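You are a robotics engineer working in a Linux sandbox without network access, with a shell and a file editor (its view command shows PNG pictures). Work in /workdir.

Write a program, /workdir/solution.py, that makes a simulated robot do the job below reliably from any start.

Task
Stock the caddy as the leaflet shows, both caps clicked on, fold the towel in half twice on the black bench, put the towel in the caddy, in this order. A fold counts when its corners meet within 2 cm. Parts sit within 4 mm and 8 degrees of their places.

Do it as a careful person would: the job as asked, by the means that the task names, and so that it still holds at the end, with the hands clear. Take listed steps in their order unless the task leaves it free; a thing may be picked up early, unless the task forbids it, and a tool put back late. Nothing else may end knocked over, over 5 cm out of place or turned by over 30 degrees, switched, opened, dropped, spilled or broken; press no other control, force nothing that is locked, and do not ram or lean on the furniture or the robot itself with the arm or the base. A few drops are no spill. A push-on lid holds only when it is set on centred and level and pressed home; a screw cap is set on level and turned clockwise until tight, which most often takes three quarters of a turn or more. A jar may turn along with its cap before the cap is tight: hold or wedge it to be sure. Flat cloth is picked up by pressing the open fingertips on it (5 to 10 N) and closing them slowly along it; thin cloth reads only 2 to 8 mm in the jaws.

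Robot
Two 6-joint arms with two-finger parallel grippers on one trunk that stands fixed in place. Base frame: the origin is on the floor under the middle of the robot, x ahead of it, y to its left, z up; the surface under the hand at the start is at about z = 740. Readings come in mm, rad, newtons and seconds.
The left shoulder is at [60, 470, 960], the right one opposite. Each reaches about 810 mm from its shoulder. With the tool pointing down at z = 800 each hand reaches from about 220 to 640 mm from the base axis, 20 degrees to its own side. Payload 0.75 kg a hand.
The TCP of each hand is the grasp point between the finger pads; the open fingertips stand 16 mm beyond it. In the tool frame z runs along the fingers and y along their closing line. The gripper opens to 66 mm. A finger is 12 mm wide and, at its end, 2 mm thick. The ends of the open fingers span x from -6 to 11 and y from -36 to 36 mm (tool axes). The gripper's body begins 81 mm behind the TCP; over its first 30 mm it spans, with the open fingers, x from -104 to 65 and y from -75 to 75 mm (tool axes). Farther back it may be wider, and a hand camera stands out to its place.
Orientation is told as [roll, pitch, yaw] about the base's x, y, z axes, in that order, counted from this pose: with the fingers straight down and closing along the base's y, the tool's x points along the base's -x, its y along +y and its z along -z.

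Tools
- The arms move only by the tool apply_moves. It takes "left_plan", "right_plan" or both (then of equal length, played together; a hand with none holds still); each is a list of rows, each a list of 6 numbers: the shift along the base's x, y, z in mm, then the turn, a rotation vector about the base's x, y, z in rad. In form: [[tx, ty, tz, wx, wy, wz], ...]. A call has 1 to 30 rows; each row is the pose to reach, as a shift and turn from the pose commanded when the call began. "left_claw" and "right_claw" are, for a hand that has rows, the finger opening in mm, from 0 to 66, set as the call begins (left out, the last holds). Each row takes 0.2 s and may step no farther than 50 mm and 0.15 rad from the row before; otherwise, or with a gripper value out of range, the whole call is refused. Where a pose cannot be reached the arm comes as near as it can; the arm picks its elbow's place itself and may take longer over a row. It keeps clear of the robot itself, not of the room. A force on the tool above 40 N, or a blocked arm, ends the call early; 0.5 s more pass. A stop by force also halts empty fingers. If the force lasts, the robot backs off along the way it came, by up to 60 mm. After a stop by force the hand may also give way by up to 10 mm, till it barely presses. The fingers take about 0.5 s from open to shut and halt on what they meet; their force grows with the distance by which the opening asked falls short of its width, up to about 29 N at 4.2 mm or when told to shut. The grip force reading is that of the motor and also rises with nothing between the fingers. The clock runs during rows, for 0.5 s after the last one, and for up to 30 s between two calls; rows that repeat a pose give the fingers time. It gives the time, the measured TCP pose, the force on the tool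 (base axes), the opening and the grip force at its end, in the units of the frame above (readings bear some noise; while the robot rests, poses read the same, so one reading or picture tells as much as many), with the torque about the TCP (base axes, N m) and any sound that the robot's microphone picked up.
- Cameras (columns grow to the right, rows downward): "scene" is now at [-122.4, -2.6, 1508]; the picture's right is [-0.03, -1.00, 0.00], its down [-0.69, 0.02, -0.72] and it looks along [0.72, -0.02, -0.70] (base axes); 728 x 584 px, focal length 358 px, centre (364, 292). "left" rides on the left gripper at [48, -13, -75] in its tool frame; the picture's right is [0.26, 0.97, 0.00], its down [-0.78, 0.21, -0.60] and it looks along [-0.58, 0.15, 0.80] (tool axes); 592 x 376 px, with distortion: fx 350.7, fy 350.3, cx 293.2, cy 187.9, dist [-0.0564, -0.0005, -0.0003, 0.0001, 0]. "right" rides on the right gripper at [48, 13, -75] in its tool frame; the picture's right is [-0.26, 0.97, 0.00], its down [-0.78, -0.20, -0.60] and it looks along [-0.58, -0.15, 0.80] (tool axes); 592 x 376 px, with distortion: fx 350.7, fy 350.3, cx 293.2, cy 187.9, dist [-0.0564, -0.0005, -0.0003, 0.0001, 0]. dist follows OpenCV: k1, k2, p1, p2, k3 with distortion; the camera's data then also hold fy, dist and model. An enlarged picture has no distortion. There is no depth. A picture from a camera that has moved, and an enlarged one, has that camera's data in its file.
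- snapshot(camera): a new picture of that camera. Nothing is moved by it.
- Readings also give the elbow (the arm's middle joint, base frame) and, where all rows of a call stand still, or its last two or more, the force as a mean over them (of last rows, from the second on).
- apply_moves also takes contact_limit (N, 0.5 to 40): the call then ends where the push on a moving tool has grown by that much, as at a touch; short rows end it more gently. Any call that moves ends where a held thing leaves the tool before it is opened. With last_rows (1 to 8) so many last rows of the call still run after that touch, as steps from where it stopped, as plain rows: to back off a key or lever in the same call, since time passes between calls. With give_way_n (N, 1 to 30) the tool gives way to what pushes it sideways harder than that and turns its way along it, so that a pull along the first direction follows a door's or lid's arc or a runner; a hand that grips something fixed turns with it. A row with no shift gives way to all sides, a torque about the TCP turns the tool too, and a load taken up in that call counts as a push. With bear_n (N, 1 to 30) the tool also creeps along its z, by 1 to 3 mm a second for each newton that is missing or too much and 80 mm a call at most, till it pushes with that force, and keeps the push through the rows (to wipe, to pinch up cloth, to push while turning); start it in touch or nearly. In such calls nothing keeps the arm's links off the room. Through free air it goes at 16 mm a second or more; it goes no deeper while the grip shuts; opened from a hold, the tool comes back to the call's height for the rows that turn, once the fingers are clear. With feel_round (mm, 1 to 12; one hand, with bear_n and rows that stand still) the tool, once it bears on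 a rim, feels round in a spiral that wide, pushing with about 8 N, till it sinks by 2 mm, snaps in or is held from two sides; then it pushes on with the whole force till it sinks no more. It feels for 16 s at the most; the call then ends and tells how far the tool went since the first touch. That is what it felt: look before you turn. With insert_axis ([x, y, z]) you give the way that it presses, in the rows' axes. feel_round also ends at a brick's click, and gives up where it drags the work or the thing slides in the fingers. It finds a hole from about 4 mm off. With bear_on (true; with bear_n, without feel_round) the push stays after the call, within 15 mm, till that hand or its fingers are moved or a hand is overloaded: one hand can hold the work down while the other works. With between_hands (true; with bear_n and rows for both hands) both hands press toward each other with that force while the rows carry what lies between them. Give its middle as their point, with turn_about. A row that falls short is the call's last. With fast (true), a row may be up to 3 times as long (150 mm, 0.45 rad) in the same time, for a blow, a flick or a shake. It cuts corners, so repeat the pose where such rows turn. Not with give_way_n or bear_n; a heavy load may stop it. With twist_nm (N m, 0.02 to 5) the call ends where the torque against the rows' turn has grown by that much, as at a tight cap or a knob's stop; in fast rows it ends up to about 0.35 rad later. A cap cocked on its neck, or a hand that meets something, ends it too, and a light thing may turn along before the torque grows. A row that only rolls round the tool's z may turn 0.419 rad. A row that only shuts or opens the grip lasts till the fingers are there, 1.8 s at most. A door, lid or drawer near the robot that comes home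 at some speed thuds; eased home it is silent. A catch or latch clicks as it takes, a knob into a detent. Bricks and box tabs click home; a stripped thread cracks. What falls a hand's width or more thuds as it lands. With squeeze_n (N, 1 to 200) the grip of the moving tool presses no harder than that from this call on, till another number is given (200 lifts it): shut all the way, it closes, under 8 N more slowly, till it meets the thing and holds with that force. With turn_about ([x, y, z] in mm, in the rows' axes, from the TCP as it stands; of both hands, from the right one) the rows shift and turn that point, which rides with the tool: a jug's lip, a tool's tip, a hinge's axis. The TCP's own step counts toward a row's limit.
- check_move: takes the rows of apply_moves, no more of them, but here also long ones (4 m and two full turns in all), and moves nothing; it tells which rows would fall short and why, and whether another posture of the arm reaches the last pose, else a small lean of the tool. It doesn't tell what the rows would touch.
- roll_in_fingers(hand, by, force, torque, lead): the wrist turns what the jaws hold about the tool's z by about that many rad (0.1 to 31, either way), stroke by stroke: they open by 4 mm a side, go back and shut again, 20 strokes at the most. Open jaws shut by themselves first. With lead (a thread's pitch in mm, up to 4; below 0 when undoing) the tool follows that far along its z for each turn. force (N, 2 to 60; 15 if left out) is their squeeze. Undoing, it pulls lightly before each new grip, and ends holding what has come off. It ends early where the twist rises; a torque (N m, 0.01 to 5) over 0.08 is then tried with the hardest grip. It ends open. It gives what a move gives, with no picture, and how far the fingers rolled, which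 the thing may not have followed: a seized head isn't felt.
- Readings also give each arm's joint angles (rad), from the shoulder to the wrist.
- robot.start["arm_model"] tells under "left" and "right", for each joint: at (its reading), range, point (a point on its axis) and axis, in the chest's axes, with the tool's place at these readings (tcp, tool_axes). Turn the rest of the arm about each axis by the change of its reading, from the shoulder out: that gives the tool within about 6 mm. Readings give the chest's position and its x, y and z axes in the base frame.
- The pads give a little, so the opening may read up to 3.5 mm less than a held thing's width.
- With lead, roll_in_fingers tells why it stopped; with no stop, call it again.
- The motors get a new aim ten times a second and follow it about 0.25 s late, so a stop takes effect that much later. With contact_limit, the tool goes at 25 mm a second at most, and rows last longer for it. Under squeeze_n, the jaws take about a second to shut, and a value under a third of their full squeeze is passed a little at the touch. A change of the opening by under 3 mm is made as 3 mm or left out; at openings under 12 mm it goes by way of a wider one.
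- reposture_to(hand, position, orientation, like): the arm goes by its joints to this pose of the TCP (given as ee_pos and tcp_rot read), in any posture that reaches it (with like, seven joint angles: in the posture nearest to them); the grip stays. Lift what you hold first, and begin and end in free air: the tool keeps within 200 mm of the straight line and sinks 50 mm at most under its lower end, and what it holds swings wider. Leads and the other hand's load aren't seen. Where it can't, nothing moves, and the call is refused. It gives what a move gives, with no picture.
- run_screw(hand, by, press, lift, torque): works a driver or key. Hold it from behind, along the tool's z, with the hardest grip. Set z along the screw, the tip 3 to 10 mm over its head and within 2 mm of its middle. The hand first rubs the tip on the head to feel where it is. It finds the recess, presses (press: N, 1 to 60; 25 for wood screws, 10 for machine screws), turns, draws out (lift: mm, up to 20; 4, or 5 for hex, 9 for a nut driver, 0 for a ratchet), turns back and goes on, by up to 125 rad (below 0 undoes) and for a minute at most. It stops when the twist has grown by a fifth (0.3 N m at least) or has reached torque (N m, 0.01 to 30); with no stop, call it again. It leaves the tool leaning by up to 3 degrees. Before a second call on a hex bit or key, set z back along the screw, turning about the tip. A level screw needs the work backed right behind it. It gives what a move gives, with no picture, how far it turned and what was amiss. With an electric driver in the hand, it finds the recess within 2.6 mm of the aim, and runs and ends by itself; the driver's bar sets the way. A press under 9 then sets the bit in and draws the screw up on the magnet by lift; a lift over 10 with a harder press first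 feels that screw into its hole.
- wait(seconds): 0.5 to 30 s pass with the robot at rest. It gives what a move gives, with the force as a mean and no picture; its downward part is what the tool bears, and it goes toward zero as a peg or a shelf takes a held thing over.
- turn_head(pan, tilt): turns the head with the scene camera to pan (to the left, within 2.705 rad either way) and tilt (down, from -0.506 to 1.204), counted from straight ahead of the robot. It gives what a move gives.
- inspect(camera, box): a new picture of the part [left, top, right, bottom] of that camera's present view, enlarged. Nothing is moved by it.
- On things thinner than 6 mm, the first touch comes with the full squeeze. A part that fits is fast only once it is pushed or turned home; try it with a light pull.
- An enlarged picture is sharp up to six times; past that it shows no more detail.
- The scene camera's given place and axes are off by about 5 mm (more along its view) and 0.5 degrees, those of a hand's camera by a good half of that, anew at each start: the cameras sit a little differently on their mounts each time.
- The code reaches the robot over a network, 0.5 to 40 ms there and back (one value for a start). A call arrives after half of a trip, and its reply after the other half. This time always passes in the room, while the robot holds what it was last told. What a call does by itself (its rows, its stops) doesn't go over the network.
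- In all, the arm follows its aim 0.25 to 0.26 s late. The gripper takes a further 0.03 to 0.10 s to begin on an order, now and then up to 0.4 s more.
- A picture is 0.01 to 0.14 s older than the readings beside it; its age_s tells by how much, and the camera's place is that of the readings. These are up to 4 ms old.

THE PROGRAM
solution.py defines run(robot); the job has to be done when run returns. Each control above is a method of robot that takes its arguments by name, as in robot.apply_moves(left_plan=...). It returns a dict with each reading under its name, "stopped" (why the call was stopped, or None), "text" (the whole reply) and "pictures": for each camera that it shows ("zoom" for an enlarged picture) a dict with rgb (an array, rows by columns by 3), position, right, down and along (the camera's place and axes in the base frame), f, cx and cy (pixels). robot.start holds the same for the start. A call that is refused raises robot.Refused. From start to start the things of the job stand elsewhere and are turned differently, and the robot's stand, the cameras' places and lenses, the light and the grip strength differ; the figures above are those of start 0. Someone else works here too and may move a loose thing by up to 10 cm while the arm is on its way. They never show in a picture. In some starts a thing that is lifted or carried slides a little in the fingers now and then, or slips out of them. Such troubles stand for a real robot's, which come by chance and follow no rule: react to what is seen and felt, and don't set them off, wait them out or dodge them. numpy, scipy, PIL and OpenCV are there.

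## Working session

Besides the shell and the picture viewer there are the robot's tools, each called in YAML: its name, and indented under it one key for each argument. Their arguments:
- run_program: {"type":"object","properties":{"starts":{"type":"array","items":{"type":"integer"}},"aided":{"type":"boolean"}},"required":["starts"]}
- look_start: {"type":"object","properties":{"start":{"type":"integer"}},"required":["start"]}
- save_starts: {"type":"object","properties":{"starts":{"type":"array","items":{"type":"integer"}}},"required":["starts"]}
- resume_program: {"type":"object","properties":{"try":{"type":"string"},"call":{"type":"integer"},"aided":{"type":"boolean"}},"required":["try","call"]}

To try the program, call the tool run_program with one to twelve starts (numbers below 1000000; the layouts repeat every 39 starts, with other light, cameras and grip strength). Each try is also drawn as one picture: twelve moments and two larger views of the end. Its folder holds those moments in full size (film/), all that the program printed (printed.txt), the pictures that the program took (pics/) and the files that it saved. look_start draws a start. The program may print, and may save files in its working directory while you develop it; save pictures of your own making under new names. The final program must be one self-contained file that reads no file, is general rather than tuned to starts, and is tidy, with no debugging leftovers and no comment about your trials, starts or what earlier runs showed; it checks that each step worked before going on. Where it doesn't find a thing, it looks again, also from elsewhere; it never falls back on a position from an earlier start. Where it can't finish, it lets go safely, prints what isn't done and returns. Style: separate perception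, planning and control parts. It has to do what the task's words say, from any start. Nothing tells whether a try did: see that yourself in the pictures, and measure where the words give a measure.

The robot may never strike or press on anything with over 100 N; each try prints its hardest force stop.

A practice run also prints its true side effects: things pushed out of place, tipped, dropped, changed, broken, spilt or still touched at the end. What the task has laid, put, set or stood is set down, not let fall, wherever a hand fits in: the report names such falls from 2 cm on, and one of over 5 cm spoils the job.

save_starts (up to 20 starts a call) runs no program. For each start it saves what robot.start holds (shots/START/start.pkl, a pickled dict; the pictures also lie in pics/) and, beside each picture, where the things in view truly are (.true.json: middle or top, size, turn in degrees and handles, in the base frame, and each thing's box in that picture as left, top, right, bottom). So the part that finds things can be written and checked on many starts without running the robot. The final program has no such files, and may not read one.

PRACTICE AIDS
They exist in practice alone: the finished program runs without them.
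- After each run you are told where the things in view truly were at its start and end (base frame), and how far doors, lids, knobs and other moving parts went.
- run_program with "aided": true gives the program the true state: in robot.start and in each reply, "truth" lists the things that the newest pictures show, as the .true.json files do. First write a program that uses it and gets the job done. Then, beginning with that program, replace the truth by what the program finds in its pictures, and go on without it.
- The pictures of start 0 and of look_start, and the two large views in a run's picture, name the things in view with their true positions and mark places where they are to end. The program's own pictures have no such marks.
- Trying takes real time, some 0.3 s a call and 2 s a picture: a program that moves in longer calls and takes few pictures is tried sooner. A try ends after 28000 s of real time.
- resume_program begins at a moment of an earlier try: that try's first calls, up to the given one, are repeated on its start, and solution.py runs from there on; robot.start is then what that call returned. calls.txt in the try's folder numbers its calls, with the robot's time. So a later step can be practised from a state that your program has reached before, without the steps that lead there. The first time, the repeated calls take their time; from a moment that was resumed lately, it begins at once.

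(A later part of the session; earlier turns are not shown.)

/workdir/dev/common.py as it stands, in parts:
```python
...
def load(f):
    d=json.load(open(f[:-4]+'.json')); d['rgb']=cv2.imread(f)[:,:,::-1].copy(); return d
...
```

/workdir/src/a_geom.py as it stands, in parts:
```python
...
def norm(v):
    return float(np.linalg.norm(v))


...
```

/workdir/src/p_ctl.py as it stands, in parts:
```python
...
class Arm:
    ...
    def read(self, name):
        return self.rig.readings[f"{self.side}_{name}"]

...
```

run_program:
  starts: [15,23,27,29,30,33,34,37,38,0,3,26]
  aided: true

```text
start 15: the program ran to its end; ended at 506 s after 425 calls; force stops 0; side effects: none; picture: runs/045_start15/film.png
truly, at the start (base frame, mm): round brush middle [697.0, 350.0, 768.0], turned -23.0 degrees; red tape roll middle [594.0, 323.0, 749.0], turned 7.0 degrees; blue tape roll middle [426.0, 238.0, 749.0], turned -90.0 degrees; waste bag roll middle [565.0, 233.0, 770.0], turned -97.0 degrees; peg cap middle [333.0, 224.0, 748.0], turned 162.0 degrees; peg cap middle [680.0, 186.0, 748.0], turned -170.0 degrees; towel middle [467.0, -38.0, 743.0], its own corners [[307.0, 166.0, 743.0], [321.0, -236.0, 743.0], [618.0, -236.0, 743.0], [604.0, 166.0, 743.0]], 100% lying open; black bench top [614.0, -30.0, 740.0], turned 0.0 degrees; caddy top [460.0, -375.0, 744.0], turned -90.0 degrees; caddy middle [498.0, -375.0, 790.0], turned -90.0 degrees
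truly, at the end (base frame, mm): round brush middle [619.0, -355.0, 780.0], turned -91.0 degrees; red tape roll middle [640.0, -428.0, 779.0], turned -65.0 degrees; blue tape roll middle [640.0, -428.0, 798.0], turned -146.0 degrees; waste bag roll middle [628.0, -501.0, 786.0], turned 180.0 degrees; peg cap middle [333.0, 224.0, 748.0], turned 162.0 degrees; peg cap middle [680.0, 186.0, 748.0], turned -170.0 degrees; towel middle [467.0, -38.0, 743.0], its own corners [[307.0, 166.0, 743.0], [321.0, -236.0, 743.0], [618.0, -236.0, 743.0], [604.0, 166.0, 743.0]], 100% lying open; black bench top [614.0, -30.0, 740.0], turned 0.0 degrees; caddy top [483.0, -468.0, 744.0], turned -75.0 degrees; caddy middle [519.0, -458.0, 790.0], turned -75.0 degrees
Setback: a move was cut short (stopped in row 5 (left hand): the held thing left the tool; the commanded pose is now the measured one)
Setback: the bag roll is not to be seen
Setback: the bag roll is not to be seen
Setback: the bag roll is not to be seen
Setback: the bag roll is not to be seen
Setback: the bag roll is not to be seen
Setback: the bag roll is not to be seen
Not done: the bag roll on the thin peg; a cap on the thin peg; a cap on the thick peg; the towel's first fold; the towel's second fold; the towel in the caddy.

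start 23: the program ran to its end; ended at 580 s after 507 calls; force stops 0; side effects: none; picture: runs/045_start23/film.png
truly, at the start (base frame, mm): round brush middle [291.0, 258.0, 768.0], turned -108.0 degrees; red tape roll middle [744.0, 230.0, 749.0], turned -55.0 degrees; blue tape roll middle [450.0, 245.0, 749.0], turned 56.0 degrees; waste bag roll middle [440.0, 438.0, 770.0], turned -33.0 degrees; peg cap middle [629.0, 247.0, 748.0], turned -99.0 degrees; peg cap middle [562.0, 209.0, 748.0], turned -4.0 degrees; towel middle [432.0, -39.0, 743.0], its own corners [[295.0, 180.0, 743.0], [267.0, -221.0, 743.0], [563.0, -251.0, 743.0], [590.0, 150.0, 743.0]], 100% lying open; black bench top [564.0, -30.0, 740.0], turned 0.0 degrees; caddy top [410.0, -375.0, 744.0], turned -90.0 degrees; caddy middle [448.0, -375.0, 790.0], turned -90.0 degrees
truly, at the end (base frame, mm): round brush middle [566.0, -305.0, 780.0], turned -161.0 degrees; red tape roll middle [567.0, -379.0, 779.0], turned -134.0 degrees; blue tape roll middle [567.0, -380.0, 798.0], turned -19.0 degrees; waste bag roll middle [565.0, -450.0, 800.0], turned -143.0 degrees; peg cap middle [566.0, -380.0, 818.0], turned 180.0 degrees; peg cap middle [565.0, -450.0, 840.0], turned -88.0 degrees; towel middle [392.0, -386.0, 758.0], its own corners [[314.0, -307.0, 768.0], [317.0, -303.0, 747.0], [312.0, -299.0, 753.0], [311.0, -296.0, 759.0]], 27% lying open; black bench top [564.0, -30.0, 740.0], turned 0.0 degrees; caddy top [404.0, -374.0, 744.0], turned -91.0 degrees; caddy middle [442.0, -374.0, 790.0], turned -91.0 degrees
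truly, parts that move: mailer tuck flap turns from 90 (shut) to 0 (open) degrees: -0 at the start, -0 to -0 on the way, -0 at the end
The caddy is stocked and the folded towel lies in it.

start 27: the program ran to its end; ended at 522 s after 481 calls; force stops 0; side effects: none; picture: runs/045_start27/film.png
truly, at the start (base frame, mm): round brush middle [417.0, 453.0, 768.0], turned -120.0 degrees; red tape roll middle [681.0, 152.0, 749.0], turned -125.0 degrees; blue tape roll middle [342.0, 334.0, 749.0], turned 35.0 degrees; waste bag roll middle [481.0, 223.0, 770.0], turned -109.0 degrees; peg cap middle [618.0, 357.0, 748.0], turned 127.0 degrees; peg cap middle [593.0, 235.0, 748.0], turned -39.0 degrees; towel middle [470.0, -26.0, 743.0], its own corners [[329.0, 191.0, 743.0], [309.0, -211.0, 743.0], [605.0, -236.0, 743.0], [625.0, 166.0, 743.0]], 100% lying open; black bench top [614.0, -30.0, 740.0], turned 0.0 degrees; caddy top [460.0, -375.0, 744.0], turned -90.0 degrees
truly, at the end (base frame, mm): round brush middle [622.0, -305.0, 780.0], turned 140.0 degrees; red tape roll middle [623.0, -380.0, 779.0], turned 159.0 degrees; blue tape roll middle [623.0, -379.0, 798.0], turned -45.0 degrees; waste bag roll middle [622.0, -449.0, 800.0], turned -177.0 degrees; peg cap middle [622.0, -449.0, 840.0], turned 32.0 degrees; peg cap middle [622.0, -379.0, 818.0], turned -113.0 degrees; towel middle [451.0, -381.0, 757.0], its own corners [[379.0, -295.0, 767.0], [377.0, -300.0, 747.0], [372.0, -289.0, 752.0], [373.0, -287.0, 760.0]], 27% lying open; black bench top [614.0, -30.0, 740.0], turned 0.0 degrees; caddy top [460.0, -375.0, 744.0], turned -90.0 degrees; caddy middle [498.0, -375.0, 790.0], turned -90.0 degrees
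The caddy is stocked and the folded towel lies in it.

start 29: the program ran to its end; ended at 525 s after 488 calls; force stops 0; side effects: none; picture: runs/045_start29/film.png
truly, at the start (base frame, mm): round brush middle [705.0, 365.0, 768.0], turned -7.0 degrees; red tape roll middle [392.0, 317.0, 749.0], turned -15.0 degrees; blue tape roll middle [491.0, 342.0, 749.0], turned 130.0 degrees; waste bag roll middle [706.0, 205.0, 770.0], turned 45.0 degrees; peg cap middle [445.0, 459.0, 748.0], turned -48.0 degrees; peg cap middle [409.0, 246.0, 748.0], turned 16.0 degrees; towel middle [528.0, -31.0, 743.0], its own corners [[379.0, 180.0, 743.0], [374.0, -222.0, 743.0], [670.0, -236.0, 743.0], [676.0, 166.0, 743.0]], 100% lying open; black bench top [664.0, -30.0, 740.0], turned 0.0 degrees; caddy top [510.0, -375.0, 744.0], turned -90.0 degrees
truly, at the end (base frame, mm): round brush middle [672.0, -304.0, 780.0], turned -86.0 degrees; red tape roll middle [671.0, -379.0, 779.0], turned -88.0 degrees; blue tape roll middle [671.0, -380.0, 798.0], turned 49.0 degrees; waste bag roll middle [670.0, -449.0, 800.0], turned -34.0 degrees; peg cap middle [669.0, -450.0, 840.0], turned -150.0 degrees; peg cap middle [670.0, -380.0, 818.0], turned -51.0 degrees; towel middle [506.0, -394.0, 759.0], its own corners [[419.0, -329.0, 765.0], [426.0, -323.0, 747.0], [417.0, -312.0, 751.0], [415.0, -319.0, 759.0]], 26% lying open; black bench top [664.0, -30.0, 740.0], turned 0.0 degrees; caddy top [508.0, -374.0, 744.0], turned -91.0 degrees; caddy middle [545.0, -375.0, 790.0], turned -91.0 degrees
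The caddy is stocked and the folded towel lies in it.

start 30: the program ran to its end; ended at 498 s after 442 calls; force stops 0; side effects: none; picture: runs/045_start30/film.png
truly, at the start (base frame, mm): round brush middle [310.0, 410.0, 768.0], turned 26.0 degrees; red tape roll middle [675.0, 265.0, 749.0], turned -99.0 degrees; blue tape roll middle [539.0, 311.0, 749.0], turned -87.0 degrees; waste bag roll middle [588.0, 238.0, 770.0], turned -40.0 degrees; peg cap middle [346.0, 257.0, 748.0], turned 78.0 degrees; peg cap middle [390.0, 355.0, 748.0], turned 82.0 degrees; towel middle [406.0, -28.0, 743.0], its own corners [[253.0, 180.0, 743.0], [255.0, -222.0, 743.0], [552.0, -230.0, 743.0], [550.0, 172.0, 743.0]], 100% lying open; black bench top [564.0, -30.0, 740.0], turned 0.0 degrees; caddy top [410.0, -375.0, 744.0], turned -90.0 degrees; caddy middle [448.0, -375.0, 790.0], turned -90.0 degrees
truly, at the end (base frame, mm): round brush middle [571.0, -304.0, 780.0], turned -61.0 degrees; red tape roll middle [573.0, -379.0, 779.0], turned 167.0 degrees; blue tape roll middle [573.0, -380.0, 798.0], turned -178.0 degrees; waste bag roll middle [572.0, -449.0, 800.0], turned -146.0 degrees; peg cap middle [572.0, -379.0, 818.0], turned 6.0 degrees; peg cap middle [572.0, -449.0, 840.0], turned -26.0 degrees; towel middle [411.0, 308.0, 753.0], its own corners [[230.0, 233.0, 742.0], [544.0, 409.0, 743.0], [553.0, 414.0, 748.0], [299.0, 401.0, 753.0]], 37% lying open; black bench top [564.0, -30.0, 740.0], turned 0.0 degrees; caddy top [410.0, -375.0, 744.0], turned -90.0 degrees; caddy middle [448.0, -375.0, 790.0], turned -90.0 degrees
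Setback: the towel measures 364 by 183 mm
Setback: the towel measures 374 by 179 mm
Setback: the towel's edge is not where it should be
Setback: the towel's edge is not where it should be
Not done: the towel's first fold; the towel's second fold; the towel in the caddy.

start 33: the program ran to its end; ended at 516 s after 469 calls; force stops 0; side effects: none; picture: runs/045_start33/film.png
truly, at the start (base frame, mm): round brush middle [547.0, 324.0, 768.0], turned -30.0 degrees; red tape roll middle [457.0, 328.0, 749.0], turned 52.0 degrees; blue tape roll middle [458.0, 230.0, 749.0], turned 93.0 degrees; waste bag roll middle [285.0, 375.0, 770.0], turned -94.0 degrees; peg cap middle [377.0, 254.0, 748.0], turned -42.0 degrees; peg cap middle [537.0, 445.0, 748.0], turned -96.0 degrees; towel middle [406.0, -43.0, 743.0], its own corners [[260.0, 170.0, 743.0], [249.0, -232.0, 743.0], [546.0, -249.0, 743.0], [556.0, 152.0, 743.0]], 100% lying open; black bench top [564.0, -30.0, 740.0], turned 0.0 degrees; caddy top [410.0, -375.0, 744.0], turned -90.0 degrees; caddy middle [448.0, -375.0, 790.0], turned -90.0 degrees
truly, at the end (base frame, mm): round brush middle [573.0, -303.0, 780.0], turned -120.0 degrees; red tape roll middle [573.0, -379.0, 779.0], turned -42.0 degrees; blue tape roll middle [573.0, -379.0, 798.0], turned 11.0 degrees; waste bag roll middle [572.0, -449.0, 800.0], turned 172.0 degrees; peg cap middle [572.0, -379.0, 818.0], turned -120.0 degrees; peg cap middle [572.0, -449.0, 840.0], turned 146.0 degrees; towel middle [396.0, -384.0, 758.0], its own corners [[315.0, -304.0, 767.0], [326.0, -307.0, 747.0], [315.0, -296.0, 751.0], [310.0, -292.0, 759.0]], 27% lying open; black bench top [564.0, -30.0, 740.0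], turned 0.0 degrees; caddy top [410.0, -375.0, 744.0], turned -90.0 degrees; caddy middle [448.0, -375.0, 790.0], turned -90.0 degrees
The caddy is stocked and the folded towel lies in it.

start 34: the program ran to its end; ended at 545 s after 460 calls; force stops 0; side effects: none; picture: runs/045_start34/film.png
truly, at the start (base frame, mm): round brush middle [500.0, 294.0, 768.0], turned 30.0 degrees; red tape roll middle [638.0, 403.0, 749.0], turned 145.0 degrees; blue tape roll middle [360.0, 279.0, 749.0], turned 98.0 degrees; waste bag roll middle [434.0, 408.0, 770.0], turned -30.0 degrees; peg cap middle [473.0, 209.0, 748.0], turned -77.0 degrees; peg cap middle [618.0, 276.0, 748.0], turned 118.0 degrees; towel middle [468.0, -17.0, 743.0], its own corners [[326.0, 199.0, 743.0], [307.0, -203.0, 743.0], [604.0, -226.0, 743.0], [622.0, 175.0, 743.0]], 100% lying open; black bench top [614.0, -30.0, 740.0], turned 0.0 degrees; caddy top [460.0, -375.0, 744.0], turned -90.0 degrees
truly, at the end (base frame, mm): round brush middle [622.0, -304.0, 780.0], turned -42.0 degrees; red tape roll middle [623.0, -379.0, 779.0], turned 49.0 degrees; blue tape roll middle [623.0, -379.0, 798.0], turned -107.0 degrees; waste bag roll middle [623.0, -449.0, 800.0], turned -126.0 degrees; peg cap middle [623.0, -449.0, 840.0], turned -114.0 degrees; peg cap middle [622.0, -379.0, 818.0], turned 37.0 degrees; towel middle [456.0, -388.0, 758.0], its own corners [[371.0, -317.0, 768.0], [379.0, -308.0, 747.0], [376.0, -308.0, 753.0], [363.0, -309.0, 759.0]], 27% lying open; black bench top [614.0, -30.0, 740.0], turned 0.0 degrees; caddy top [460.0, -375.0, 744.0], turned -90.0 degrees; caddy middle [498.0, -375.0, 790.0], turned -90.0 degrees
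The caddy is stocked and the folded towel lies in it.

start 37: the program ran to its end; ended at 521 s after 483 calls; force stops 0; side effects: none; picture: runs/045_start37/film.png
truly, at the start (base frame, mm): round brush middle [358.0, 423.0, 768.0], turned 113.0 degrees; red tape roll middle [572.0, 416.0, 749.0], turned 31.0 degrees; blue tape roll middle [478.0, 237.0, 749.0], turned -101.0 degrees; waste bag roll middle [501.0, 487.0, 770.0], turned -97.0 degrees; peg cap middle [356.0, 302.0, 748.0], turned 112.0 degrees; peg cap middle [563.0, 286.0, 748.0], turned -41.0 degrees; towel middle [516.0, -44.0, 743.0], its own corners [[365.0, 166.0, 743.0], [363.0, -236.0, 743.0], [660.0, -247.0, 743.0], [662.0, 154.0, 743.0]], 100% lying open; black bench top [614.0, -30.0, 740.0], turned 0.0 degrees; caddy top [460.0, -375.0, 744.0], turned -90.0 degrees; caddy middle [498.0, -375.0, 790.0], turned -90.0 degrees
truly, at the end (base frame, mm): round brush middle [620.0, -304.0, 780.0], turned 40.0 degrees; red tape roll middle [623.0, -379.0, 779.0], turned -56.0 degrees; blue tape roll middle [623.0, -379.0, 798.0], turned -166.0 degrees; waste bag roll middle [622.0, -449.0, 800.0], turned 158.0 degrees; peg cap middle [622.0, -449.0, 840.0], turned 40.0 degrees; peg cap middle [622.0, -379.0, 818.0], turned -114.0 degrees; towel middle [453.0, -391.0, 759.0], its own corners [[366.0, -324.0, 766.0], [371.0, -322.0, 747.0], [361.0, -313.0, 752.0], [361.0, -312.0, 759.0]], 26% lying open; black bench top [614.0, -30.0, 740.0], turned 0.0 degrees; caddy top [460.0, -375.0, 744.0], turned -90.0 degrees; caddy middle [498.0, -375.0, 790.0], turned -90.0 degrees
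The caddy is stocked and the folded towel lies in it.

start 38: the program ran to its end; ended at 538 s after 485 calls; force stops 0; side effects: none; picture: runs/045_start38/film.png
truly, at the start (base frame, mm): round brush middle [323.0, 252.0, 768.0], turned 32.0 degrees; red tape roll middle [356.0, 358.0, 749.0], turned 57.0 degrees; blue tape roll middle [456.0, 348.0, 749.0], turned -45.0 degrees; waste bag roll middle [408.0, 265.0, 770.0], turned 152.0 degrees; peg cap middle [475.0, 168.0, 748.0], turned 14.0 degrees; peg cap middle [553.0, 228.0, 748.0], turned 79.0 degrees; towel middle [419.0, -76.0, 743.0], its own corners [[248.0, 118.0, 743.0], [285.0, -282.0, 743.0], [582.0, -264.0, 743.0], [544.0, 136.0, 743.0]], 100% lying open; black bench top [564.0, -80.0, 740.0], turned 0.0 degrees; caddy top [410.0, -425.0, 744.0], turned -90.0 degrees; caddy middle [448.0, -425.0, 790.0], turned -90.0 degrees
truly, at the end (base frame, mm): round brush middle [570.0, -353.0, 780.0], turned -43.0 degrees; red tape roll middle [573.0, -428.0, 779.0], turned -41.0 degrees; blue tape roll middle [572.0, -428.0, 798.0], turned -148.0 degrees; waste bag roll middle [572.0, -499.0, 800.0], turned 55.0 degrees; peg cap middle [572.0, -499.0, 840.0], turned -76.0 degrees; peg cap middle [572.0, -429.0, 818.0], turned -17.0 degrees; towel middle [404.0, -437.0, 758.0], its own corners [[325.0, -361.0, 766.0], [334.0, -355.0, 747.0], [323.0, -344.0, 751.0], [322.0, -349.0, 759.0]], 27% lying open; black bench top [564.0, -80.0, 740.0], turned 0.0 degrees; caddy top [410.0, -425.0, 744.0], turned -90.0 degrees; caddy middle [448.0, -425.0, 790.0], turned -90.0 degrees
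The caddy is stocked and the folded towel lies in it.

start 0: the program ran to its end; ended at 526 s after 468 calls; force stops 0; side effects: none; picture: runs/045_start0/film.png
truly, at the start (base frame, mm): round brush middle [511.0, 266.0, 768.0], turned -21.0 degrees; red tape roll middle [463.0, 371.0, 749.0], turned 154.0 degrees; blue tape roll middle [693.0, 206.0, 749.0], turned 159.0 degrees; waste bag roll middle [708.0, 277.0, 770.0], turned 23.0 degrees; peg cap middle [420.0, 268.0, 748.0], turned 67.0 degrees; peg cap middle [341.0, 217.0, 748.0], turned -77.0 degrees; towel middle [488.0, -34.0, 743.0], its own corners [[324.0, 166.0, 743.0], [346.0, -235.0, 743.0], [643.0, -228.0, 743.0], [621.0, 173.0, 743.0]], 100% lying open; black bench top [614.0, -30.0, 740.0], turned 0.0 degrees; caddy top [460.0, -375.0, 744.0], turned -90.0 degrees; caddy middle [498.0, -375.0, 790.0], turned -90.0 degrees
truly, at the end (base frame, mm): round brush middle [621.0, -303.0, 780.0], turned -90.0 degrees; red tape roll middle [623.0, -380.0, 779.0], turned 68.0 degrees; blue tape roll middle [623.0, -380.0, 798.0], turned 58.0 degrees; waste bag roll middle [623.0, -449.0, 800.0], turned -69.0 degrees; peg cap middle [623.0, -379.0, 818.0], turned -6.0 degrees; peg cap middle [623.0, -449.0, 840.0], turned -136.0 degrees; towel middle [456.0, -394.0, 759.0], its own corners [[377.0, -318.0, 767.0], [381.0, -316.0, 747.0], [372.0, -305.0, 752.0], [372.0, -311.0, 760.0]], 26% lying open; black bench top [614.0, -30.0, 740.0], turned 0.0 degrees; caddy top [461.0, -376.0, 744.0], turned -90.0 degrees; caddy middle [498.0, -376.0, 790.0], turned -90.0 degrees
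The caddy is stocked and the folded towel lies in it.

start 3: the program ran to its end; ended at 517 s after 489 calls; force stops 0; side effects: none; picture: runs/045_start3/film.png
truly, at the start (base frame, mm): round brush middle [304.0, 242.0, 768.0], turned -52.0 degrees; red tape roll middle [310.0, 378.0, 749.0], turned -46.0 degrees; blue tape roll middle [644.0, 268.0, 749.0], turned -20.0 degrees; waste bag roll middle [240.0, 462.0, 770.0], turned 151.0 degrees; peg cap middle [223.0, 308.0, 748.0], turned -29.0 degrees; peg cap middle [552.0, 327.0, 748.0], turned 95.0 degrees; towel middle [369.0, -27.0, 743.0], its own corners [[236.0, 195.0, 743.0], [201.0, -206.0, 743.0], [496.0, -241.0, 743.0], [531.0, 159.0, 743.0]], 100% lying open; black bench top [514.0, -30.0, 740.0], turned 0.0 degrees; caddy top [360.0, -375.0, 744.0], turned -90.0 degrees; caddy middle [398.0, -375.0, 790.0], turned -90.0 degrees
truly, at the end (base frame, mm): round brush middle [520.0, -303.0, 780.0], turned -114.0 degrees; red tape roll middle [523.0, -379.0, 779.0], turned -140.0 degrees; blue tape roll middle [523.0, -378.0, 798.0], turned -117.0 degrees; waste bag roll middle [522.0, -449.0, 800.0], turned 31.0 degrees; peg cap middle [522.0, -379.0, 818.0], turned -141.0 degrees; peg cap middle [522.0, -449.0, 840.0], turned -12.0 degrees; towel middle [354.0, -387.0, 759.0], its own corners [[268.0, -319.0, 767.0], [314.0, -316.0, 746.0], [274.0, -298.0, 747.0], [266.0, -310.0, 755.0]], 26% lying open; black bench top [514.0, -30.0, 740.0], turned 0.0 degrees; caddy top [360.0, -375.0, 744.0], turned -90.0 degrees; caddy middle [398.0, -375.0, 790.0], turned -90.0 degrees
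The caddy is stocked and the folded towel lies in it.

start 26: the program ran to its end; ended at 553 s after 507 calls; force stops 0; side effects: none; picture: runs/045_start26/film.png
truly, at the start (base frame, mm): round brush middle [318.0, 218.0, 768.0], turned 52.0 degrees; red tape roll middle [491.0, 274.0, 749.0], turned -162.0 degrees; blue tape roll middle [490.0, 405.0, 749.0], turned -164.0 degrees; waste bag roll middle [422.0, 269.0, 770.0], turned -80.0 degrees; peg cap middle [316.0, 344.0, 748.0], turned 76.0 degrees; peg cap middle [550.0, 197.0, 748.0], turned -121.0 degrees; towel middle [427.0, -93.0, 743.0], its own corners [[274.0, 115.0, 743.0], [276.0, -287.0, 743.0], [573.0, -295.0, 743.0], [571.0, 107.0, 743.0]], 100% lying open; black bench top [564.0, -80.0, 740.0], turned 0.0 degrees; caddy top [410.0, -425.0, 744.0], turned -90.0 degrees
truly, at the end (base frame, mm): round brush middle [570.0, -352.0, 780.0], turned -11.0 degrees; red tape roll middle [573.0, -429.0, 779.0], turned 104.0 degrees; blue tape roll middle [573.0, -428.0, 798.0], turned 87.0 degrees; waste bag roll middle [572.0, -499.0, 800.0], turned 179.0 degrees; peg cap middle [572.0, -429.0, 818.0], turned -24.0 degrees; peg cap middle [572.0, -499.0, 840.0], turned 142.0 degrees; towel middle [427.0, -447.0, 760.0], its own corners [[342.0, -381.0, 767.0], [355.0, -367.0, 747.0], [342.0, -359.0, 752.0], [338.0, -368.0, 759.0]], 26% lying open; black bench top [564.0, -80.0, 740.0], turned 0.0 degrees; caddy top [410.0, -425.0, 744.0], turned -90.0 degrees; caddy middle [448.0, -425.0, 790.0], turned -90.0 degrees
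The caddy is stocked and the folded towel lies in it.
```

```bash
cd /workdir && cat > dev/r2.sh <<'EOF'
#!/bin/bash
cd /workdir; for r in runs/$1_*; do echo -n "$(basename $r | sed 's/.*start//'): "; grep -h "^RES" $r/log.txt | grep -v "stocked\|undone 0\|RES is\|^RES $\|RES sh\|RES op\|RES W" | sed 's/RES //; s/ sl .*//' | tr '\n' '|' | sed 's/\.0\b//g; s/, /,/g; s/a move was cut short (stopped in row//g'; echo; done
EOF
chmod +x dev/r2.sh; dev/r2.sh 045
```

```text
0: RES|F1 [9,-12] [9,-11]|mv 32 1|2 15 [[-1,-1],[10,-11],[8,-10]]|3 14 [[4,2],[9,-11],[9,-5]]|
15: RES|FAIL 150  5 (left hand): the held thing lef|FAIL 294 the bag roll is not to be seen|FAIL 320 the bag roll is not to be seen|FAIL 346 the bag roll is not to be seen|FAIL 372 the bag roll is not to be seen|FAIL 398 the bag roll is not to be seen|FAIL 424 the bag roll is not to be seen|undone 6|
23: RES|F1 [7,-12] [3,-10]|mv 17 -0|2 15 [[1,-1],[3,-10],[4,-14]]|3 11 [[3,4],[5,-4],[6,-7]]|
26: RES|F1 [8,-14] [11,-12]|mv 9 6|2 21 [[9,-2],[11,-11],[14,-15]]|3 22 [[13,14],[13,-8],[17,1]]|
27: RES|F1 [7,-12] [4,-11]|mv 19 1|2 16 [[-5,-6],[4,-11],[2,-16]]|3 14 [[-2,-5],[5,-11],[4,-13]]|
29: RES|F1 [7,-13] [8,-12]|mv 20 2|2 14 [[4,-1],[8,-12],[10,-10]]|3 17 [[7,6],[9,-11],[11,-4]]|
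3: RES|F1 [6,-18] [30,-26]|mv 20 9|2 45 [[31,-20],[32,-25],[38,-25]]|3 48 [[46,3],[40,-18],[48,-6]]|
30: RES|FAIL 409 the towel measures 364 by 183 mm|FAIL 423 the towel measures 374 by 179 mm|FAIL 431 the towel's edge is not where it should be|FAIL 440 the towel's edge is not where it should be|undone 3|
33: RES|F1 [6,-12] [10,-11]|mv 16 3|2 21 [[7,0],[10,-10],[13,-16]]|3 22 [[11,-3],[11,-11],[16,-15]]|
34: RES|F1 [12,-11] [0,-9]|mv 22 5|2 15 [[3,4],[0,-8],[12,-8]]|3 16 [[8,9],[3,-0],[16,1]]|
37: RES|F1 [11,-15] [9,-12]|mv 25 2|2 15 [[0,-3],[9,-11],[8,-13]]|3 14 [[5,2],[10,-9],[10,-10]]|
38: RES|F1 [7,-13] [9,-13]|mv 23 4|2 15 [[4,0],[9,-12],[9,-12]]|3 17 [[9,6],[11,-11],[12,-6]]|
```

```bash
cd /workdir && awk '/ # 138 /{f=1} / # 272 /{f=0} f' runs/045_start15/log.txt | grep -v "^settled\|^scene \|^carry\|^survey\|^check\|^below\|^sight\|^miss\|^grasp\|^relay" | cut -c1-230 | awk 'NR<12 || /RES|track|true|held|above|line up|lower|let go|seated|caddy/ || /# 2[45][0-9] |# 26[0-9]/' | tail -75
```

```text
 # 143 157.0 apply L [427.3, 230.1, 784.0] F [5.9, -4.7, -4.5] op 66.0  
 # 145 158.3 apply L [427.4, 231.2, 763.3] F [-2.3, 2.4, 2.6] op 66.0  
 # 146 159.1 apply L [427.8, 228.7, 763.6] F [-1.6, 1.1, 0.3] op 66.0  
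 # 147 159.9 apply L [428.5, 228.7, 763.6] F [0.5, -0.1, -1.1] op 66.0  
 # 149 161.4 apply L [428.3, 228.9, 763.7] F [-2.9, 1.1, -0.4] op 51.3 {'left_claw': 0.0, 'squeeze_n': 200} 
 # 150 163.5 apply L [406.7, 136.9, 786.2] F [1.4, -2.0, 0.2] op 0.0  ['stopped in row 5 (left hand): the held thing left the tool; the commanded pose is now the measured one']
RES FAIL 150 a move was cut short (stopped in row 5 (left hand): the held thing lef
PICF 151
held blue tape [4.8, -0.1, 21.7] d [0.28, -0.11, 0.58] dax [3.03, 0.11, 0.08] q 0.99 0.82 82 true [372.0, 0.0, 761.5] 0
let go blue tape [368.0, -10.7, 745.8] d [0.1, -0.42, -7.05] q 0.98 0.85 96 tilt 3.2 ERR [-3.99, -10.66, 0.31] 0
held blue tape [2.9, 0.5, 21.9] d [-0.15, 0.49, 0.2] dax [1.63, 0.85, -0.23] q 0.99 0.99 81 true [539.0, -379.0, 785.5] 1
track [470.5, -368.9, 740.1] yaw 0.4 tilt 0.2 q 0.78 0.87 626 true [460.0, -375.0, 744.0] -90.0
held blue tape [2.8, 0.3, 21.8] d [-0.09, -0.17, -0.13] dax [-0.14, -0.05, 0.02] q 0.99 0.98 82 true [626.0, -380.0, 824.5] 1
above [459.9, -374.9, 740.8] yaw 0.9 tilt 0.4 q 0.85 0.86 173 d [-1.82, -0.8, -0.03] true [460.0, -375.0, 744.0] -90.0
line up miss [2.7, -0.2, 37.0] tilt 0.21
true miss [3.6, -1.0, 35.5] 1
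held blue tape [3.1, 0.1, 21.7] d [0.39, -0.26, -0.07] dax [-0.06, 0.03, 0.01] q 0.99 0.98 82 true [623.0, -379.0, 824.5] 1
above [459.7, -375.5, 740.6] yaw 1.1 tilt 0.6 q 0.85 0.85 173 d [-0.19, -0.23, -0.05] true [460.0, -375.0, 744.0] -90.0
line up miss [0.2, 0.8, 36.6] tilt 0.15
true miss [0.6, 0.0, 35.5] 1
lower 69 lag [-0.02, 0.45, -2.06]
lower 61 lag [-1.47, -0.41, -3.56]
lower 48.0 lag [0.15, -0.11, 1.94]
let go blue tape [622.0, -376.6, 791.2] d [0.04, 0.37, -0.31] q 0.99 0.94 93 tilt 1.0 ERR [-0.96, 2.43, 2.69] 0
true miss [0.6, 0.0, -0.5] 0
seated blu [-0.76, 0.4, 1.9] 0.58 0.92 1.0
held bag roll [2.5, -0.4, 47.0] d [-2.48, -0.58, 0.33] dax [3.95, 0.63, 0.14] q 1.0 1.0 73 true [372.0, 0.0, 763.0] 0
let go bag roll [367.1, -9.9, 744.7] d [0.0, -0.02, -5.36] q 0.98 0.96 93 tilt 3.5 ERR [-2.91, -12.85, -0.3] 0
 # 241 255.9 apply R [365.3, 9.9, 829.7] F [-7.6, -11.9, 1.1] op 46.7  
 # 243 257.4 apply R [367.1, 11.1, 791.0] F [-0.8, -2.4, 3.1] op 46.7  
 # 244 258.1 apply R [368.0, 10.5, 790.6] F [3.7, 4.2, -2.8] op 46.7  
 # 245 258.8 apply R [368.0, 10.8, 790.7] F [0.4, 1.4, -2.1] op 46.7  
 # 247 259.7 apply R [365.2, 11.8, 790.9] F [8.2, 12.0, -4.6] op 46.7  
 # 248 260.5 apply R [364.0, 12.1, 793.7] F [7.8, 13.7, -3.9] op 46.7  
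 # 249 261.2 apply R [363.7, 11.3, 793.5] F [-0.9, -0.6, -1.8] op 46.7  
 # 251 262.2 apply R [363.6, 11.4, 793.7] F [1.4, 0.9, -0.9] op 30.4 {'right_claw': 0.0, 'squeeze_n': 200} 
 # 252 266.4 apply R [539.8, -445.1, 835.0] F [-10.4, 0.1, 1.2] op 29.9  
held bag roll [3.7, 1.1, 63.9] d [-2.03, 1.04, 16.8] dax [3.69, -0.61, -0.31] q 1.0 0.95 79 true [541.0, -445.0, 769.0] 2
track [465.7, -383.0, 740.0] yaw 1.2 tilt 0.1 q 0.33 0.56 657 true [483.0, -468.0, 744.0] -75.0
track [479.3, -424.9, 740.1] yaw 0.2 tilt 0.1 q 0.44 0.7 654 true [483.0, -468.0, 744.0] -75.0
 # 255 269.9 apply R [621.9, -447.5, 917.8] F [-16.0, -0.7, -2.3] op 29.9  
 # 256 270.7 apply R [624.2, -445.8, 911.7] F [1.6, 0.7, 3.3] op 29.9  
 # 257 271.4 apply R [623.3, -445.1, 909.8] F [13.5, 1.8, -0.5] op 29.9  
 # 258 272.1 apply R [622.8, -445.6, 910.7] F [18.8, 0.7, 0.4] op 29.9  
 # 259 272.9 apply R [623.4, -447.3, 913.5] F [-14.0, -0.5, -2.4] op 29.9  
held bag roll [3.6, 1.4, 63.9] d [-0.08, 0.27, 0.02] dax [-0.0, -0.01, 0.0] q 1.0 1.0 79 true [624.0, -448.0, 847.0] 1
above [467.5, -369.5, 741.4] yaw 0.5 tilt 0.1 q 0.36 0.54 177 d [5.99, 3.61, -0.36] true [483.0, -468.0, 744.0] -75.0
line up miss [0.2, -0.4, 77.9] tilt 0.2
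true miss [-21.0, 57.4, 77.0] 1
 # 261 274.2 apply R [623.8, -447.3, 893.7] F [1.7, 0.9, 3.0] op 29.9  
lower 90.5 lag [0.36, -0.5, -2.43]
 # 262 274.9 apply R [623.0, -447.4, 886.4] F [7.3, -0.7, 1.9] op 29.9  
lower 82.5 lag [-0.44, -0.6, -1.73]
 # 263 276.8 apply R [635.7, -448.4, 872.9] F [3.2, -1.3, 31.6] op 30.4  
lower 29.0 lag [12.3, -1.6, 38.3]
 # 264 293.5 apply R [641.2, -445.7, 871.3] F [-15.6, -4.0, 9.7] op 30.1 {'bear_n': 8, 'insert_axis': [0.0, 0.0, -1.0], 'feel_round': 5} ['the right tool went since the first touch: [6.1, 2.3, -1.8]']
 # 265 294.4 apply R [641.1, -434.7, 862.0] F [2.6, -0.7, 3.8] op 47.1 {'right_claw': 47.0} 
let go bag roll [640.5, -446.0, 813.4] d [-0.65, -0.0, 6.06] q 0.99 0.99 84 tilt 5.8 ERR [0.5, -0.99, 2.36] 5
 # 267 296.2 apply R [638.3, -439.3, 891.2] F [4.1, 0.2, -2.4] op 47.1  
 # 268 297.0 repos R [642.1, -453.3, 901.4] F [8.4, -0.1, -2.4] op 47.1 {'hand': 'right'} 
true miss [-36.7, 6.7, -14.0] 90
 # 269 299.9 apply R [340.3, -480.2, 1030.7] F [7.0, 0.7, 2.1] op 47.1  
seated bag [-1.53, -1.86, -8.36] 0.83 0.27 0.04
RES FAIL 294 the bag roll is not to be seen
seated bag [-1.25, -2.02, -7.16] 1.07 0.27 0.03
RES FAIL 320 the bag roll is not to be seen
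seated bag [-0.69, 0.36, -0.05] 1.65 0.3 0.01
RES FAIL 346 the bag roll is not to be seen
seated bag [-1.24, -1.9, -8.32] 1.18 0.33 0.04
RES FAIL 372 the bag roll is not to be seen
seated bag [-1.69, -1.76, -6.85] 0.17 0.31 0.04
RES FAIL 398 the bag roll is not to be seen
seated bag [-0.94, -0.46, -0.35] 1.32 0.34 0.03
RES FAIL 424 the bag roll is not to be seen
RES undone 6
```

View /workdir/runs/045_start15/film.png

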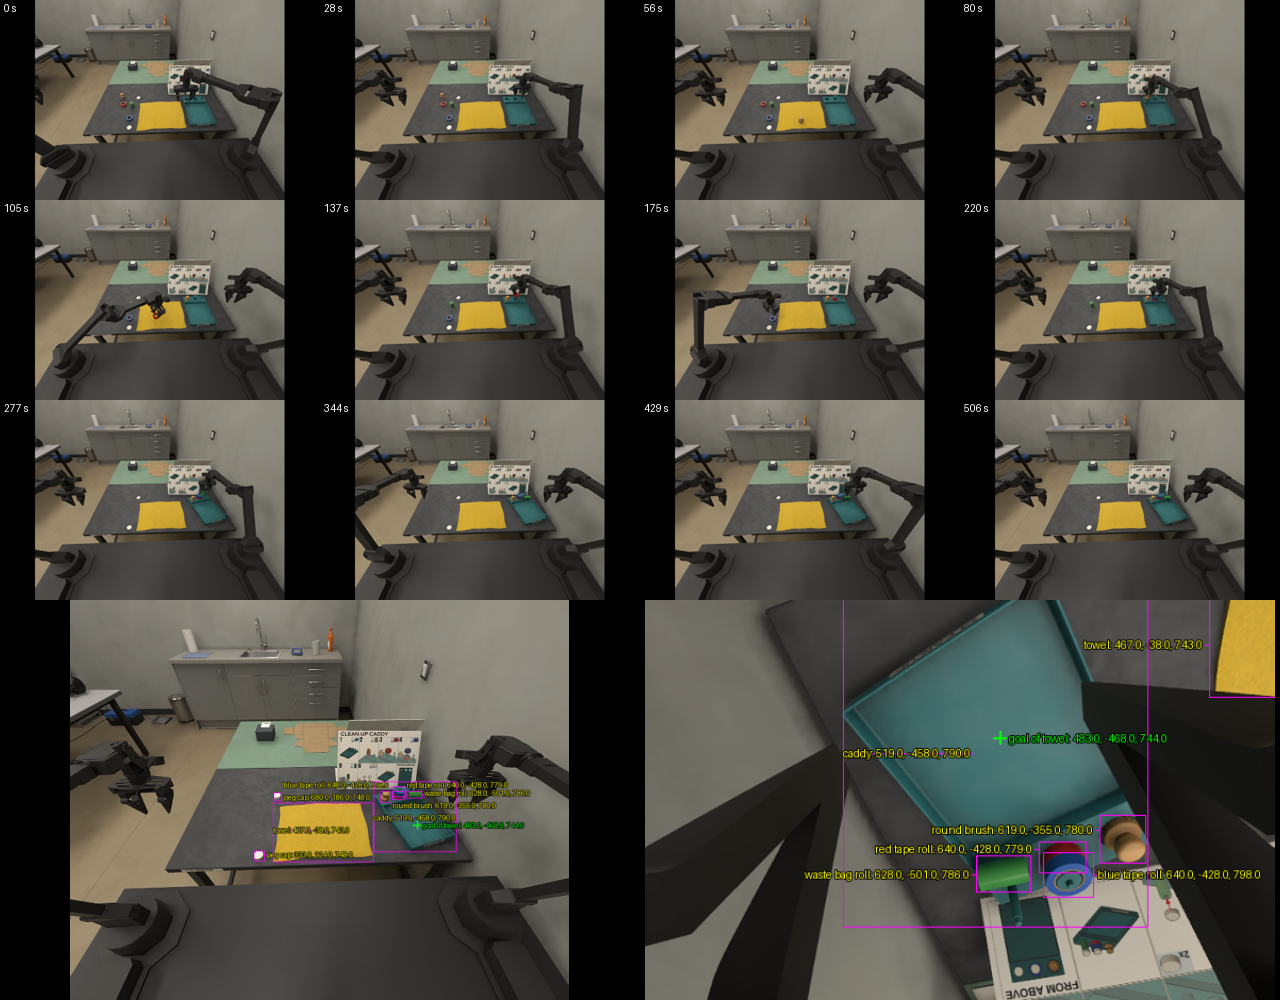

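```bash
cd /workdir && python3 - <<'EOF'
import glob,re,json,numpy as np
for f in sorted(glob.glob('runs/0[34]*/log.txt')):
    L=open(f).read().split('\n'); out=[]; t=0
    for i,l in enumerate(L):
        if l.startswith(' #'): t=float(l.split()[2])
        m=re.match(r'held (.*?) (\[.*?\]) d (\[.*?\]) dax (\[.*?\]) q ([\d.]+)',l)
        if m:
            d=np.array(json.loads(m[3])); a=np.array(json.loads(m[4]))
            if (np.linalg.norm(d)>7 or np.linalg.norm(a)>9) and float(m[5])>0.6: out.append(f"t{t:.0f} {m[1][:4]} d{d.round().astype(int).tolist()} ax{a.round().astype(int).tolist()}")
        if l.startswith(' #') and 'held thing le' in l:
            n=int(l.split()[1]); fs=[g for g in sorted(glob.glob(f[:-7]+'p/*.json')) if int(g.split('/')[-1][:3])>n][:2]
            st=[]
            for g in fs[-1:]:
                T=json.load(open(g)).get('truth') or []
                st=[(x['name'][:5],x['tilt'],x['centre']) for x in T if 'centre' in x and x.get('tilt',0)>10 and x['name'] in('round brush','red tape roll','blue tape roll','waste bag roll','peg cap')]
            k=[x.split()[2] for x in L[:i] if x.startswith('grasp')]
            out.append(f"SLIP t{t:.0f} {k[-1:] } {l.split('stopped in')[1][:22]} {st}")
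    if out: print(f[5:-8],' | '.join(out))
EOF
```

```text
030_start18 SLIP t90 ['red']  row 8 (left hand): th []
030_start32 SLIP t122 ['red']  row 7 (right hand): t []
032_start62 SLIP t33 []  row 3 (left hand): th []
033_start62 SLIP t10 []  row 3 (left hand): th []
034_start257 SLIP t20 []  row 3 (left hand): th []
036_start62 SLIP t35 []  row 10 (left hand): t [('peg c', 90, [327.0, 568.0, 759.0])]
037_start12 t163 blue d[-2, 0, 8] ax[-2, 1, 1] | SLIP t188 ['blue']  row 8 (right hand): t []
037_start6 t577 cap d[-3, -1, 8] ax[-4, 1, 1] | t620 cap d[3, 1, -9] ax[-4, 1, 1]
038_start12 SLIP t204 ['blue']  row 8 (right hand): t []
038_start26 t363 cap d[-7, -4, -7] ax[-23, 11, 3] | t414 cap d[2, 1, 4] ax[-8, -5, 4] | t416 cap d[8, 1, -11] ax[-6, -3, 4] | t496 cap d[4, 0, -6] ax[2, -1, 0] | t689 cap d[-3, -2, -12] ax[0, 1, 0] | t712 cap d[-10, 2, -14] ax[-15, 10, 2] | t749 cap d[6, -3, -9] ax[-6, -6, 1]
038_start3 t326 cap d[-4, -2, -1] ax[-17, 3, 2] | t330 cap d[4, 1, 2] ax[-14, 4, 7] | t335 cap d[4, 2, -9] ax[0, 0, 0] | t335 cap d[-3, 0, -2] ax[19, 2, -8] | t335 cap d[-5, -1, 0] ax[29, 1, -9] | t372 cap d[-2, -3, 6] ax[-15, 1, 13] | t372 cap d[3, -3, 8] ax[-24, -3, 26] | t421 cap d[-9, 0, 17] ax[20, -4, -24]
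038_start32 t408 cap d[-9, -1, -10] ax[19, 0, -3]
038_start6 t330 cap d[3, 0, -8] ax[-2, 6, 2] | t334 cap d[0, -1, -1] ax[9, 5, -2] | t371 cap d[-11, 1, -2] ax[-1, 1, 1] | t371 cap d[-8, 1, -3] ax[16, 0, -2] | t377 cap d[-1, 0, 0] ax[-16, 2, 2] | t377 cap d[3, 1, -4] ax[18, -1, 3] | SLIP t380 ['cap']  row 1 (right hand): t [] | t456 cap d[-2, 2, -11] ax[-6, 3, 1] | t460 cap d[6, 1, -8] ax[-14, 5, 6] | t464 cap d[-5, -3, 6] ax[23, -2, -8] | t504 cap d[-1, 2, 0] ax[-18, 0, 6] | t504 cap d[0, 1, 12] ax[22, -2, 1] | t504 cap d[-10, -5, 10] ax[-34, -7, 16] | t510 cap d[-5, 0, -8] ax[1, 1, -1] | t510 cap d[-1, 0, -8] ax[-10, -2, 13] | t516 cap d[-3, 0, -7] ax[0, 2, 0] | t516 cap d[-7, 0, 3] ax[-9, 0, 13] | t516 cap d[-5, 5, -1] ax[10, 2, -9] | t516 cap d[-2, 1, 2] ax[-14, 1, 29] | t548 cap d[-2, 1, -3] ax[5, -1, 34] | t548 cap d[10, 0, -12] ax[16, 5, -30]
043_start101 SLIP t20 []  row 3 (left hand): th []
043_start23 SLIP t21 []  row 3 (left hand): th [] | SLIP t52 []  row 3 (left hand): th []
044_start19 t330 cap d[0, -1, 6] ax[-26, 2, 7] | t333 cap d[4, 1, -7] ax[-6, -1, 4]
044_start28 SLIP t66 ['brush']  row 8 (right hand): t [] | SLIP t202 ['blue']  row 7 (right hand): t []
045_start15 SLIP t164 ['blue']  row 5 (left hand): th [] | t266 bag  d[-2, 1, 17] ax[4, -1, 0]
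045_start23 t336 cap d[7, 0, -3] ax[-36, 1, 15] | t362 cap d[-3, 1, -1] ax[12, -2, -8]
```

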